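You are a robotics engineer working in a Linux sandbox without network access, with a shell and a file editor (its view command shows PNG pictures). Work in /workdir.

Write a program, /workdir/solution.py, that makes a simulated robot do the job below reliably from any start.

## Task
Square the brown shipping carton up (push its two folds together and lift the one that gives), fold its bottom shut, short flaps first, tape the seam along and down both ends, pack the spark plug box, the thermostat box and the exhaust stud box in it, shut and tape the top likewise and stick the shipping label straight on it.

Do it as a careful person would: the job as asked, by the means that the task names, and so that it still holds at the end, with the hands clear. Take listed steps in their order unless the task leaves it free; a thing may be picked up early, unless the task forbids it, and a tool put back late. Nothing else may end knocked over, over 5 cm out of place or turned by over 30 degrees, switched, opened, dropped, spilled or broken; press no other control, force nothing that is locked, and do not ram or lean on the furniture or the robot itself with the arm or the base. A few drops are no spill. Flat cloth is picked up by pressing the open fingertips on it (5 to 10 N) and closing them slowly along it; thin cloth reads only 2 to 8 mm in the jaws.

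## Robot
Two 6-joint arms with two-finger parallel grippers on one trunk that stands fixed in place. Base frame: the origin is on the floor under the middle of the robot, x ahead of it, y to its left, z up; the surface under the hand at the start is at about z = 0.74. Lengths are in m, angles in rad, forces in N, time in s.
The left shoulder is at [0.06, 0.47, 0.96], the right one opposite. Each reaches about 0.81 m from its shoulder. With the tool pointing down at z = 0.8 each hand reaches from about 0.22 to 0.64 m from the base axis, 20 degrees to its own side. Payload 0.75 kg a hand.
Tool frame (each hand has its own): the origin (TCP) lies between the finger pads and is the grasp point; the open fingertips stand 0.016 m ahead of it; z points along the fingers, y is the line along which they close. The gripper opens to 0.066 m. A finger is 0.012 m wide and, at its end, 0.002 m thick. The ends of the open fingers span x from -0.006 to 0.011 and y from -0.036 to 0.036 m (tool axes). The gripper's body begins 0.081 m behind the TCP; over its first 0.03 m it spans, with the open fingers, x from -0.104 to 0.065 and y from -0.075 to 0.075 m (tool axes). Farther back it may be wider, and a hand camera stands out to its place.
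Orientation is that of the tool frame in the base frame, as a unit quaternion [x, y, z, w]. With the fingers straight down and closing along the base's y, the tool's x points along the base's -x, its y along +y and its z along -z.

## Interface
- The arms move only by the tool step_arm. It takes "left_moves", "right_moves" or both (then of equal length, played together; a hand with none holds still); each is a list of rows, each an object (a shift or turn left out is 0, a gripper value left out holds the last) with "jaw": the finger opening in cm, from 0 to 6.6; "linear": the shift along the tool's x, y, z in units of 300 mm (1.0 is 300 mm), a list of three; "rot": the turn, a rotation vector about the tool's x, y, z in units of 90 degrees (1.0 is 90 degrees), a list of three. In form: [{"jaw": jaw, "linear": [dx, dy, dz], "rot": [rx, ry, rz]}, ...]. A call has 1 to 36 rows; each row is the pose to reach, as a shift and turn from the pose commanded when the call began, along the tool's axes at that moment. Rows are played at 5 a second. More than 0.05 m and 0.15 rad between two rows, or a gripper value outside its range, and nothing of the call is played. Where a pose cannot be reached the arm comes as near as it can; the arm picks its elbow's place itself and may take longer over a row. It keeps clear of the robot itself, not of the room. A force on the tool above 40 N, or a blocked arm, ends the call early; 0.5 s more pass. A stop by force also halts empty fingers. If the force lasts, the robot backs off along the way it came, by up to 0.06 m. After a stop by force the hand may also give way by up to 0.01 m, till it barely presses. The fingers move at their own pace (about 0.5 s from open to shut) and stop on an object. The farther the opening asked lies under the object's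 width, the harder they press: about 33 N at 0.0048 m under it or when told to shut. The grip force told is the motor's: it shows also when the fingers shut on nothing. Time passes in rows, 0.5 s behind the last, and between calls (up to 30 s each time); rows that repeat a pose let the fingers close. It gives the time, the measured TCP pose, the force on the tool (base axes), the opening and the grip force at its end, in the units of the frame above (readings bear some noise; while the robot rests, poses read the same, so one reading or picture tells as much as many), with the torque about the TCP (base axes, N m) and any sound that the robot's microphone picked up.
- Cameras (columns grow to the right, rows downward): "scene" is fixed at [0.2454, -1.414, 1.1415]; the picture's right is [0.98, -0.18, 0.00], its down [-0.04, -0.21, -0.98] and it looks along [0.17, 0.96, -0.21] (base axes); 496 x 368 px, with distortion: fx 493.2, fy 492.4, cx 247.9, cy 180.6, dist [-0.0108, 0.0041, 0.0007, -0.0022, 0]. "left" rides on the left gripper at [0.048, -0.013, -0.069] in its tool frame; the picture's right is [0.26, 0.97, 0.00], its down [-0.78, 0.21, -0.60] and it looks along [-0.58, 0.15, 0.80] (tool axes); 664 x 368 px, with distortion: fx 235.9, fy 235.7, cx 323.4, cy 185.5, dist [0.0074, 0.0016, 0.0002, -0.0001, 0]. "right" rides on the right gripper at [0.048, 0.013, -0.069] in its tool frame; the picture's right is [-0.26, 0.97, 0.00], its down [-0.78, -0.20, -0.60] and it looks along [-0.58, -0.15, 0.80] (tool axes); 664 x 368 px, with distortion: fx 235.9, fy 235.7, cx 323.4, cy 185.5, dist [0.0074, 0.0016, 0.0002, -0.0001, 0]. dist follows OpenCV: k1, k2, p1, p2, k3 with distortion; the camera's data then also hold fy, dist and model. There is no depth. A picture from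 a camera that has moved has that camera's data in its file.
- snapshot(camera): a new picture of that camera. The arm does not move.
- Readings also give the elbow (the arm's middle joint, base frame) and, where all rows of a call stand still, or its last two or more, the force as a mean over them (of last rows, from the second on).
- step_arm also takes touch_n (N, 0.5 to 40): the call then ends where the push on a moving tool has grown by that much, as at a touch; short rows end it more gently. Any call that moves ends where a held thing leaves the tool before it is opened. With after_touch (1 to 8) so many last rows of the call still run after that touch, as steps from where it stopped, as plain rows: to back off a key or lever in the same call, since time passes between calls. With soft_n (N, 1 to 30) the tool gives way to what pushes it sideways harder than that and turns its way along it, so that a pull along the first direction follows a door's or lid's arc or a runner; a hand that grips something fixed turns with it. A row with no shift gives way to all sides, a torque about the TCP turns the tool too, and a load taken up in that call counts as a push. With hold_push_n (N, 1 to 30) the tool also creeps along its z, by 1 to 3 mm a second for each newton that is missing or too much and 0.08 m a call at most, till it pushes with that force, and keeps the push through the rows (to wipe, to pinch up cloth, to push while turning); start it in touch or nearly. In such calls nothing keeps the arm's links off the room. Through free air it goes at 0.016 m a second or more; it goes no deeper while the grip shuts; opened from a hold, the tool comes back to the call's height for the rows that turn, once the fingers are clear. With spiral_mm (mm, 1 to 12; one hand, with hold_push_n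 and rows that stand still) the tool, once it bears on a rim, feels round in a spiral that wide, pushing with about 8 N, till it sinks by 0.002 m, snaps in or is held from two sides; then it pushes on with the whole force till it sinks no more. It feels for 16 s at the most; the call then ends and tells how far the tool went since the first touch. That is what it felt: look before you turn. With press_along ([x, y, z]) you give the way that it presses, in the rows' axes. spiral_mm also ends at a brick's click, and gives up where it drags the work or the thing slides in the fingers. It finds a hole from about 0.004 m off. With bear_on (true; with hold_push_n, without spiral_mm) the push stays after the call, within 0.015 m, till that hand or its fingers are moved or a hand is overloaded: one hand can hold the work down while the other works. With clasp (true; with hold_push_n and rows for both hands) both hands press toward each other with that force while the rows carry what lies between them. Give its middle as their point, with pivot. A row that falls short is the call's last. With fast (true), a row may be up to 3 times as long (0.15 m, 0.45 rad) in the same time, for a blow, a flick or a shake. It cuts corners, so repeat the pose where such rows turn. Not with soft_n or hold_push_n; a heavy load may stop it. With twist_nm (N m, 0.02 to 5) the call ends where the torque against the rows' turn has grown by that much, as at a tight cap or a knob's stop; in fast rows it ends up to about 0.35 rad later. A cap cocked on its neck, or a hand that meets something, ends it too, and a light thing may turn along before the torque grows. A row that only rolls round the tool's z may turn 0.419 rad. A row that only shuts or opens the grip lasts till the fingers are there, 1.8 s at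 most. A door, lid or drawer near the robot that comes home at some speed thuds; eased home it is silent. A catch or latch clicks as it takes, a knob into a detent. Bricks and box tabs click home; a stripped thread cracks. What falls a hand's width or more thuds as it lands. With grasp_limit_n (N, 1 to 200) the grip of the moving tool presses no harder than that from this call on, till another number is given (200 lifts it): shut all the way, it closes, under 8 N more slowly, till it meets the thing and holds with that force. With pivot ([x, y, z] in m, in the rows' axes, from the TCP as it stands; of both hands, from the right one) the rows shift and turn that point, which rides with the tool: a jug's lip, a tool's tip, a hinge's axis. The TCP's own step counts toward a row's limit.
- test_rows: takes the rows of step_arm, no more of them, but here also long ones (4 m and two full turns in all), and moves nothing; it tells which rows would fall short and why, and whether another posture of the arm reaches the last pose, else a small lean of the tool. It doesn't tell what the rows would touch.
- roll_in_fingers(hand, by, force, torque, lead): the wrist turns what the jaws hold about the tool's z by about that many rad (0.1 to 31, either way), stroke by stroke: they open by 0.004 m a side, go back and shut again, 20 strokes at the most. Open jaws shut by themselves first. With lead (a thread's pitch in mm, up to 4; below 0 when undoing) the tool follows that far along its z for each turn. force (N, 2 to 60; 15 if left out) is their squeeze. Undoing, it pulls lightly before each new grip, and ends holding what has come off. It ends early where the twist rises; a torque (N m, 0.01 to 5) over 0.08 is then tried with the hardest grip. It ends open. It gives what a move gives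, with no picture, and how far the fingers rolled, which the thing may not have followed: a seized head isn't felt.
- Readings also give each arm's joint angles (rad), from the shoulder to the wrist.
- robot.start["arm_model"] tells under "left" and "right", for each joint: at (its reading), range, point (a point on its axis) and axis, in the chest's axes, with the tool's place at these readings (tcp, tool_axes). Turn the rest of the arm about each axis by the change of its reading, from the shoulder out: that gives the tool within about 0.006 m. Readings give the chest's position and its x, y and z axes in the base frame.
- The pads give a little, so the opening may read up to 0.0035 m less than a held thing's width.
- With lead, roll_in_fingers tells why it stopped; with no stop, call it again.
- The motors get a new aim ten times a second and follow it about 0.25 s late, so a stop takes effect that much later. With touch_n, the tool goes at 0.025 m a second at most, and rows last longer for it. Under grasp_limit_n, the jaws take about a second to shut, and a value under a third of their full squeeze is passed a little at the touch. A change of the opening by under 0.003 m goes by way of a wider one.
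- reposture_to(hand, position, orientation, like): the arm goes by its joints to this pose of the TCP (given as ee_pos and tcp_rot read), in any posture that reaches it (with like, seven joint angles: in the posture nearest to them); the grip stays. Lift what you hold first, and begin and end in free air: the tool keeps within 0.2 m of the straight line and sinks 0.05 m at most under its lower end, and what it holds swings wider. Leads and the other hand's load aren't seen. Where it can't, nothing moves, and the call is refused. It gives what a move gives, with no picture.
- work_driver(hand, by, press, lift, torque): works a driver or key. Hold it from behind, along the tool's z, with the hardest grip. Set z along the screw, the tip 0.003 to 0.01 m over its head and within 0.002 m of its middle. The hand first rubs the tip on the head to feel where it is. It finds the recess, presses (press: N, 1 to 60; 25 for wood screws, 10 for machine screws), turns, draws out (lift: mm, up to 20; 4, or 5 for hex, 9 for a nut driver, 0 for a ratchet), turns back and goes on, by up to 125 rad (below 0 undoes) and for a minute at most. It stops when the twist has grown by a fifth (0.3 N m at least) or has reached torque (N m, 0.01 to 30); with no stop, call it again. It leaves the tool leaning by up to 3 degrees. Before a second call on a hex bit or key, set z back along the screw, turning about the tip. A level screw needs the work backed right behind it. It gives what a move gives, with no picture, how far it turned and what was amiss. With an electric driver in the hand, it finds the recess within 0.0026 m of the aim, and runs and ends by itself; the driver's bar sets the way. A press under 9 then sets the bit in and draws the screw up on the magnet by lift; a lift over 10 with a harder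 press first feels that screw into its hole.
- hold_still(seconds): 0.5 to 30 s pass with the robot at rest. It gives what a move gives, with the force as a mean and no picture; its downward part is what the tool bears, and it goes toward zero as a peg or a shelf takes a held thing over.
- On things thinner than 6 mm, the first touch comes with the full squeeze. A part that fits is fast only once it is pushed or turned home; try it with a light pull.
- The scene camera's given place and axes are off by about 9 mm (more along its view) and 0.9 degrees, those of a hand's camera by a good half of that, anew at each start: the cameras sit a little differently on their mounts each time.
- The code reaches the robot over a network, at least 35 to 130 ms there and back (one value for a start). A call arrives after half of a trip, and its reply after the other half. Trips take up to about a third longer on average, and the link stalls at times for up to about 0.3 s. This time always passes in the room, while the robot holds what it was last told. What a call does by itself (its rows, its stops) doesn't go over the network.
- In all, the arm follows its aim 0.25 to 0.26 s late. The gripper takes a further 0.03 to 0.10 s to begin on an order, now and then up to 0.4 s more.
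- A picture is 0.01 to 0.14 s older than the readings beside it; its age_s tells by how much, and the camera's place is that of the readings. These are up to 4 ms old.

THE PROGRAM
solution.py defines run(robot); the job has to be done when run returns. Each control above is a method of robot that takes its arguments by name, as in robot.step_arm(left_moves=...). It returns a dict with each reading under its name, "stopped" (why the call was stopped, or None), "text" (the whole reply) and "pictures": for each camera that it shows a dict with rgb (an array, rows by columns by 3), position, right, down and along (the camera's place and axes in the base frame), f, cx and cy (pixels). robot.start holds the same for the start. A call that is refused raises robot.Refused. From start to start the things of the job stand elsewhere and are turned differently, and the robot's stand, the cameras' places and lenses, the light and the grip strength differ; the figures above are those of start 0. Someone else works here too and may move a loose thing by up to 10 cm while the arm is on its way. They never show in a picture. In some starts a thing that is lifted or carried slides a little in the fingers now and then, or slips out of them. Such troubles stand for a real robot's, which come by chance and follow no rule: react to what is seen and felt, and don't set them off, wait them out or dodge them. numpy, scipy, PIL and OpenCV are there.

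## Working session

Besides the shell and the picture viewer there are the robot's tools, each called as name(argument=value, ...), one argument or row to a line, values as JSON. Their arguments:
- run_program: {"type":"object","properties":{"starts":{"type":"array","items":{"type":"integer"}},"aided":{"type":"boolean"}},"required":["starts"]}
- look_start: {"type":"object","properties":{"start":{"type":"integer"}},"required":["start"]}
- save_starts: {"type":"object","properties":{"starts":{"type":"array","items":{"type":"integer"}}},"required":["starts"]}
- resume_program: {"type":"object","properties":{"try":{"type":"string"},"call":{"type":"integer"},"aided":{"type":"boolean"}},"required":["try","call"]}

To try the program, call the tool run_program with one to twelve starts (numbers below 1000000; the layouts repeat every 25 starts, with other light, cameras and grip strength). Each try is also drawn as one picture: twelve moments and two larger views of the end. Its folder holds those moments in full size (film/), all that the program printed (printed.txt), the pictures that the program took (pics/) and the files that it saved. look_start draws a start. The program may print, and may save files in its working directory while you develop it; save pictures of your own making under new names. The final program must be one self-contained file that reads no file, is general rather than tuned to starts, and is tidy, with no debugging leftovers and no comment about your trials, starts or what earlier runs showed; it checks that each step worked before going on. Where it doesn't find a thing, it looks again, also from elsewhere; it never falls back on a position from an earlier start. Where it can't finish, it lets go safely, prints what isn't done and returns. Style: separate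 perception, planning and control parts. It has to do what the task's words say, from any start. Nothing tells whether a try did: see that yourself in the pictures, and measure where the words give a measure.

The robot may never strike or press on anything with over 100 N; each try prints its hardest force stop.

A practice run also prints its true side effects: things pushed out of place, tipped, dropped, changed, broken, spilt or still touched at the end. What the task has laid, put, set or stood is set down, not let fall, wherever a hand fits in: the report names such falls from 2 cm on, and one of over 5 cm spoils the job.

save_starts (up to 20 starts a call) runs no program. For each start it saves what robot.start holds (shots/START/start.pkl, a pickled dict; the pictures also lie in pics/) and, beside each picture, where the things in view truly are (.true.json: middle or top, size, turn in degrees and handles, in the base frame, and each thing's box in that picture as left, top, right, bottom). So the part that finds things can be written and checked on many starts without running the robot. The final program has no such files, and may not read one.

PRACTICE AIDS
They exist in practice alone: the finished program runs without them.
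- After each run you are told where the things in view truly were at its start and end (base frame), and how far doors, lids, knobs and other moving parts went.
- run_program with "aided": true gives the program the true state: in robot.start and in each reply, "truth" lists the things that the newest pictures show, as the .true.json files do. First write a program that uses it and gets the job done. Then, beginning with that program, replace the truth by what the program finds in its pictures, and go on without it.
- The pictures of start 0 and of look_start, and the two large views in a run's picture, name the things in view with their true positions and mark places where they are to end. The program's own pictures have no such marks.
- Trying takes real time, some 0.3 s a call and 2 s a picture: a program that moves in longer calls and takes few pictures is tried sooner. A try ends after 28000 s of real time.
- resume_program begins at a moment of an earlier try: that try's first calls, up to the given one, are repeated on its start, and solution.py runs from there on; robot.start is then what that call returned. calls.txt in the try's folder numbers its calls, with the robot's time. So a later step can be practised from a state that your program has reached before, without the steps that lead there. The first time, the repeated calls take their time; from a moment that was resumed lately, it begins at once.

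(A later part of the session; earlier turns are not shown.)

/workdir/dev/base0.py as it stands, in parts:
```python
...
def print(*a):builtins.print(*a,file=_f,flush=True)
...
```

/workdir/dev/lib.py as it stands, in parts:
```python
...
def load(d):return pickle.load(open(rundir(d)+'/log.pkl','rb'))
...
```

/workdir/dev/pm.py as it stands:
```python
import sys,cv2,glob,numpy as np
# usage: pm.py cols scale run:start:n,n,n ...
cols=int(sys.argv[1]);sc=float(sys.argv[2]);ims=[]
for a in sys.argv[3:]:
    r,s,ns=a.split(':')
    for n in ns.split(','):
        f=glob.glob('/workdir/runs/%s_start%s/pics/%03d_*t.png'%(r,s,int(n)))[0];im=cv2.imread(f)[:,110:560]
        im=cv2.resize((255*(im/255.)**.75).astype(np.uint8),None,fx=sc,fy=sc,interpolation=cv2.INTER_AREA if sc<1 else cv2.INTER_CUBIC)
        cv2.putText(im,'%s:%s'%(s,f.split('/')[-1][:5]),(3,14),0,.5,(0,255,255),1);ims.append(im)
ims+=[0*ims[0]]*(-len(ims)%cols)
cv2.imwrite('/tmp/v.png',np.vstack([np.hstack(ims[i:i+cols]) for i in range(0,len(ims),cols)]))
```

View /tmp/v1.png

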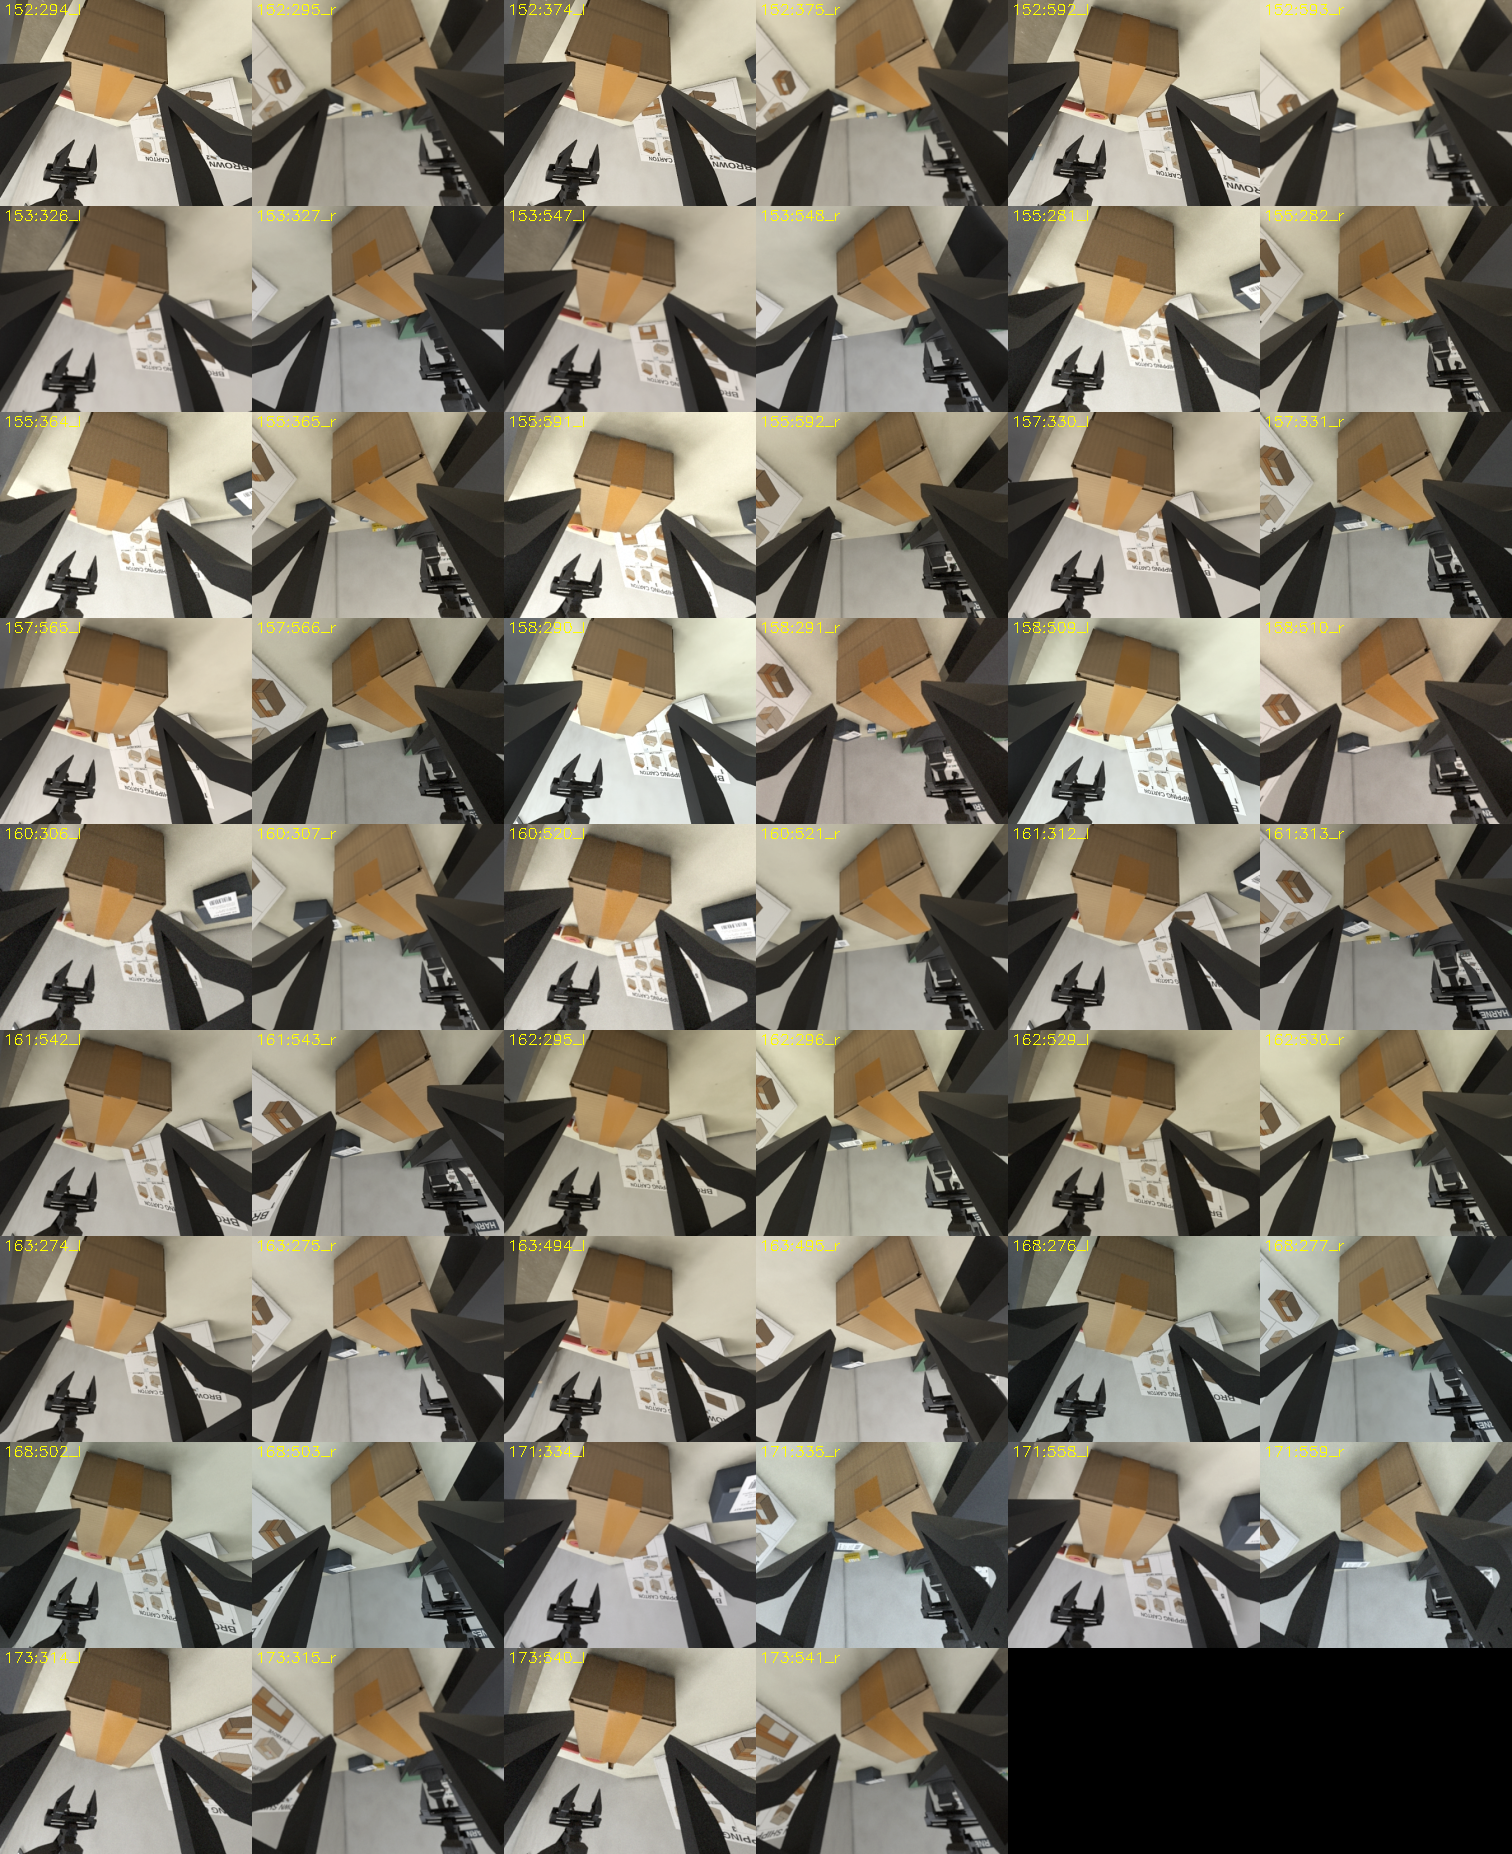

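View /tmp/v2.png

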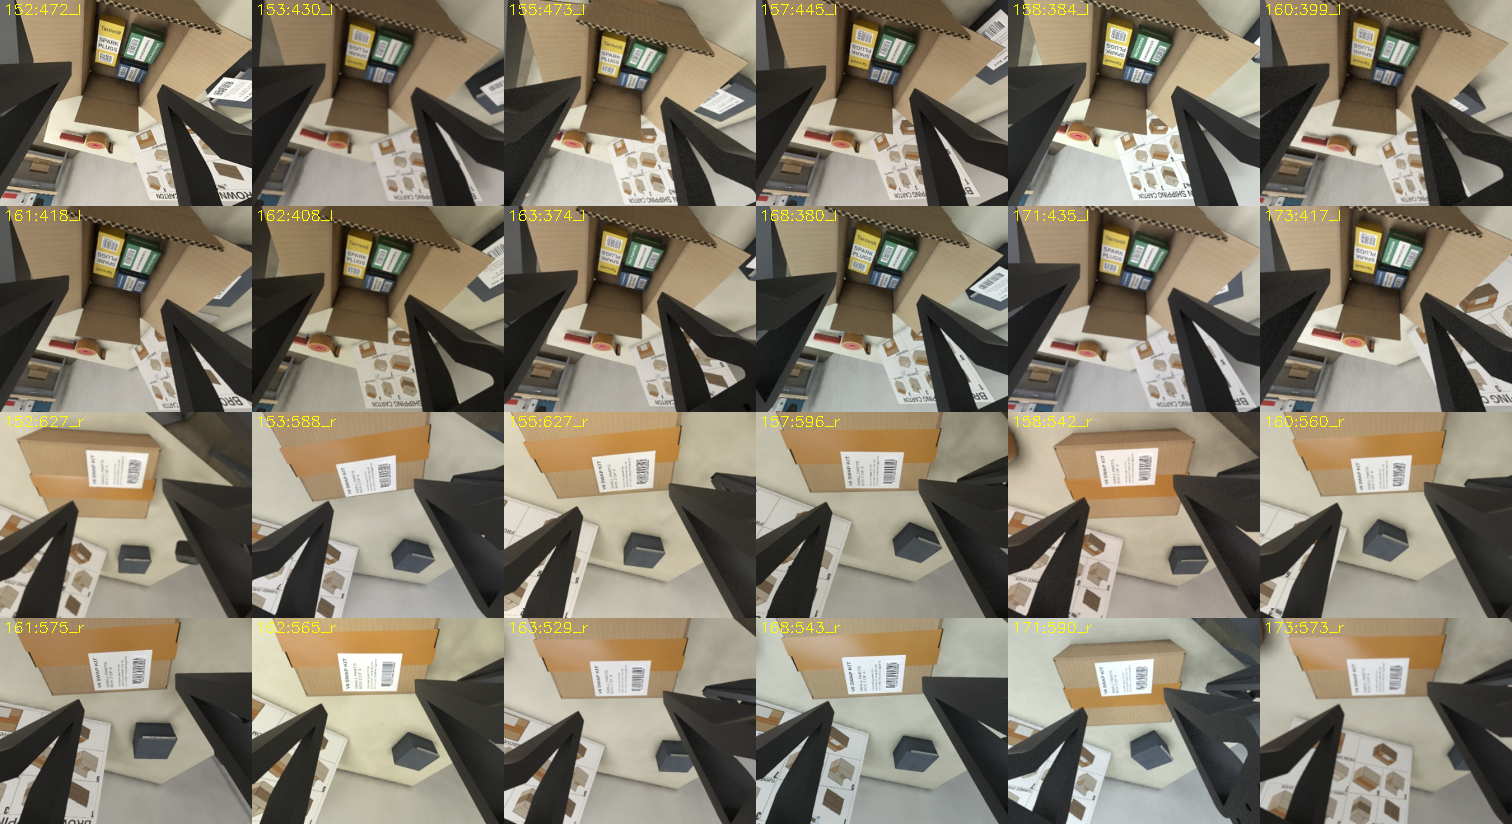

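```bash
cd /workdir && python3 dev/pm.py 3 1.1 081:155:281,364,591 && python3 - <<'E'
import cv2,numpy as np,glob,json,os
top=cv2.imread('/tmp/v.png')
# closest hand views of the leaflet
best=[]
for s,P in(('081_start157',(0.697,-0.307,0.873)),('080_start119',(0.702,-0.314,0.873)),('080_start115',(0.706,-0.232,0.873))):
    for f in glob.glob('runs/%s/pics/*t.json'%s):
        c=json.load(open(f));d=np.array(P)-c['position'];r=np.linalg.norm(d)
        if d@c['along']/r>.8:best.append((r-.5*(d@c['along']/r),f[:-5]+'.png'))
best.sort();print([b[1] for b in best[:4]])
ims=[cv2.resize(cv2.rotate(cv2.imread(b[1]),cv2.ROTATE_180),(top.shape[1]//2,411),interpolation=cv2.INTER_CUBIC) for b in best[:4]]
w=2*(top.shape[1]//2)
cv2.imwrite('/tmp/v1.png',np.vstack([top[:,:w],np.hstack(ims[:2]),np.hstack(ims[2:4])]))
E
for s in 157 160 171; do echo "== $s"; ls runs/081_start$s/pics/*.png | sed 's/.*\///; s/.png//; s/_left/l/; s/_right/r/; s/_scene/s/' | tr '\n' ' '; echo; done
```

```text
['runs/080_start115/pics/444_left.png', 'runs/080_start115/pics/220_left.png', 'runs/080_start115/pics/000_right.png', 'runs/081_start157/pics/094_left.png']
== 157
000l 000r 000s 002l 003r 006l 007r 010l 012l 014l 017l 020l 022l 025r 027r 030r 033r 035r 041r 046l 047r 050l 054l 070l 075r 094l 096l 098r 101l 103l 105l 109l 126l 127r 129l 139l 140r 143l 173l 174r 177r 187l 188r 190l 207l 208r 210l 220l 221r 223l 232l 233r 237l 248l 249r 251r 255r 268l 272l 277l 286l 289l 291l 293l 325r 327l 328r 330l 331r 333l 344l 345r 348l 356l 357r 359l 361l 369l 370r 372l 374l 376l 380l 385l 399l 401l 404l 409l 422l 424l 428l 433l 445l 447l 462l 463r 465l 475l 476r 480l 491l 492r 494r 496r 509l 512l 519l 525l 528l 530l 532l 560r 562l 563r 565l 566r 568l 577r 578r 596r 
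== 160
000l 000r 000s 002l 003r 006l 007r 010l 012l 014l 017l 019l 021l 024r 026r 029r 033r 036r 038r 041l 042r 045l 048l 065l 067l 085l 089l 104l 106l 107r 109l 119l 120r 122l 152l 153r 156l 167l 168r 170l 187l 188r 190l 202l 203r 208l 221l 222r 224r 228r 241l 246l 254l 261l 264l 266l 268l 300r 302l 303r 306l 307r 309l 320l 321r 324l 333l 334r 337l 339l 346l 358l 360l 363l 368l 377l 379l 383l 389l 399l 402l 415l 416r 418l 429l 430r 434l 444l 445r 447r 449r 461l 466l 473l 479l 482l 484l 486l 515r 517l 518r 520l 521r 523l 541r 542r 560r 
== 171
000l 000r 000s 002l 003r 006l 007r 010l 012l 014l 017l 019l 022l 025r 027r 030r 033r 035r 038r 041l 042r 045l 049l 060l 063l 079l 081l 097l 098r 100r 113l 114r 117l 127l 128r 130l 158l 159r 162r 173l 174r 176l 186l 187r 189l 204l 205r 207l 219l 220r 224l 236l 237r 239r 244r 257r 260l 261r 263r 267r 277l 280l 286l 293l 296l 298l 300l 329r 331l 332r 334l 335r 337l 350l 351r 354l 363l 364r 366l 370l 378l 389l 391l 395l 400l 413l 415l 418l 423l 435l 437l 452l 453r 455l 467l 468r 472l 485l 486r 488r 490r 502l 505l 512l 518l 521l 523l 525l 553r 555l 556r 558l 559r 561l 572r 573r 590r 
```

View /tmp/v1.png

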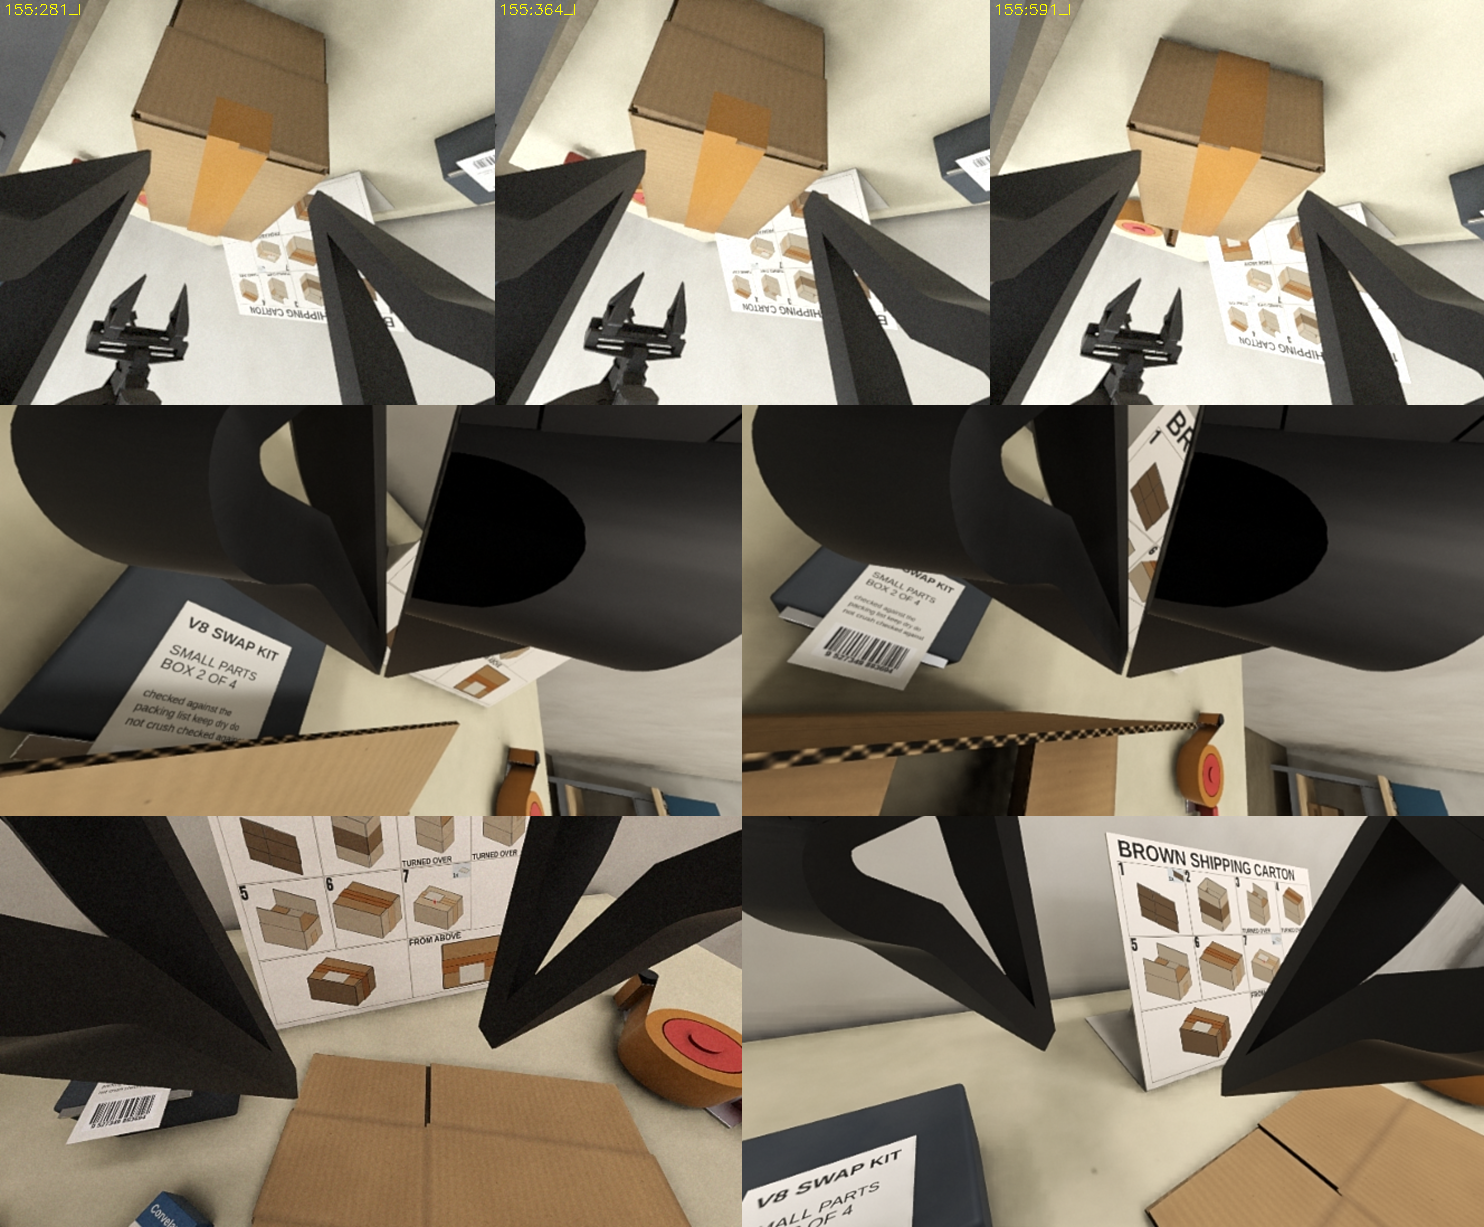

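```bash
cd /workdir && python3 dev/pm.py 6 0.55 081:157:359,361,369,376,380,385 081:160:45,48,65,67,85,89,104,106,107,109,523,541 081:171:45,49,60,63,79,81,239,244,257,261,263,267; cmp solution.py /tmp/solution_081.py && echo "final file = the one just run"
```

```text
final file = the one just run
```

View /tmp/v.png

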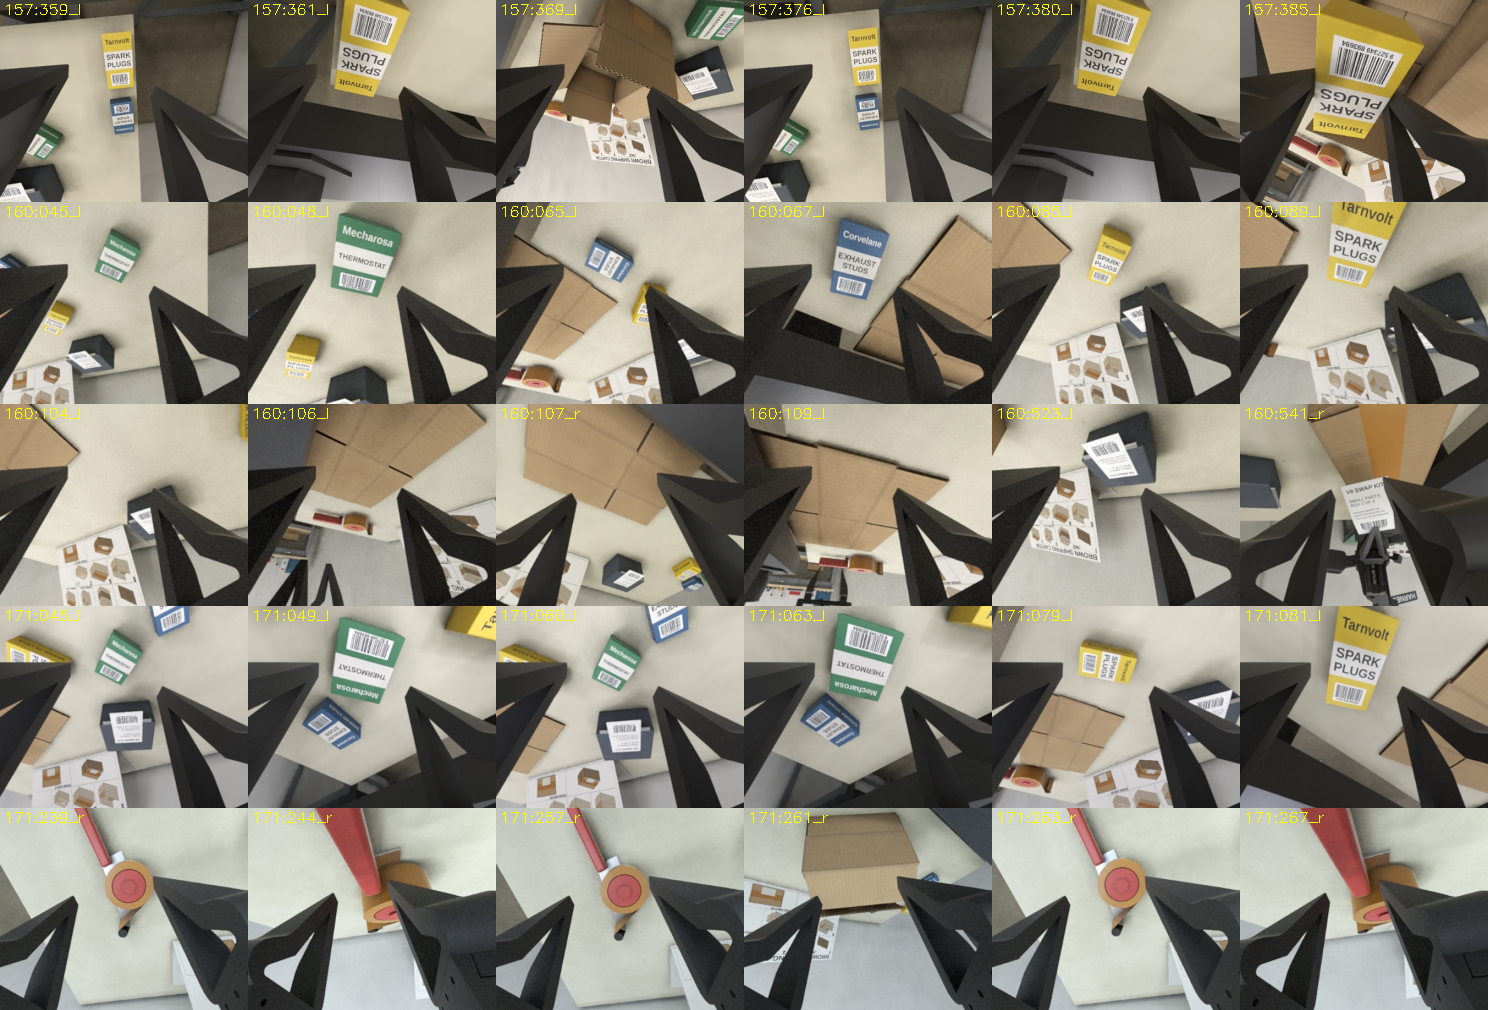

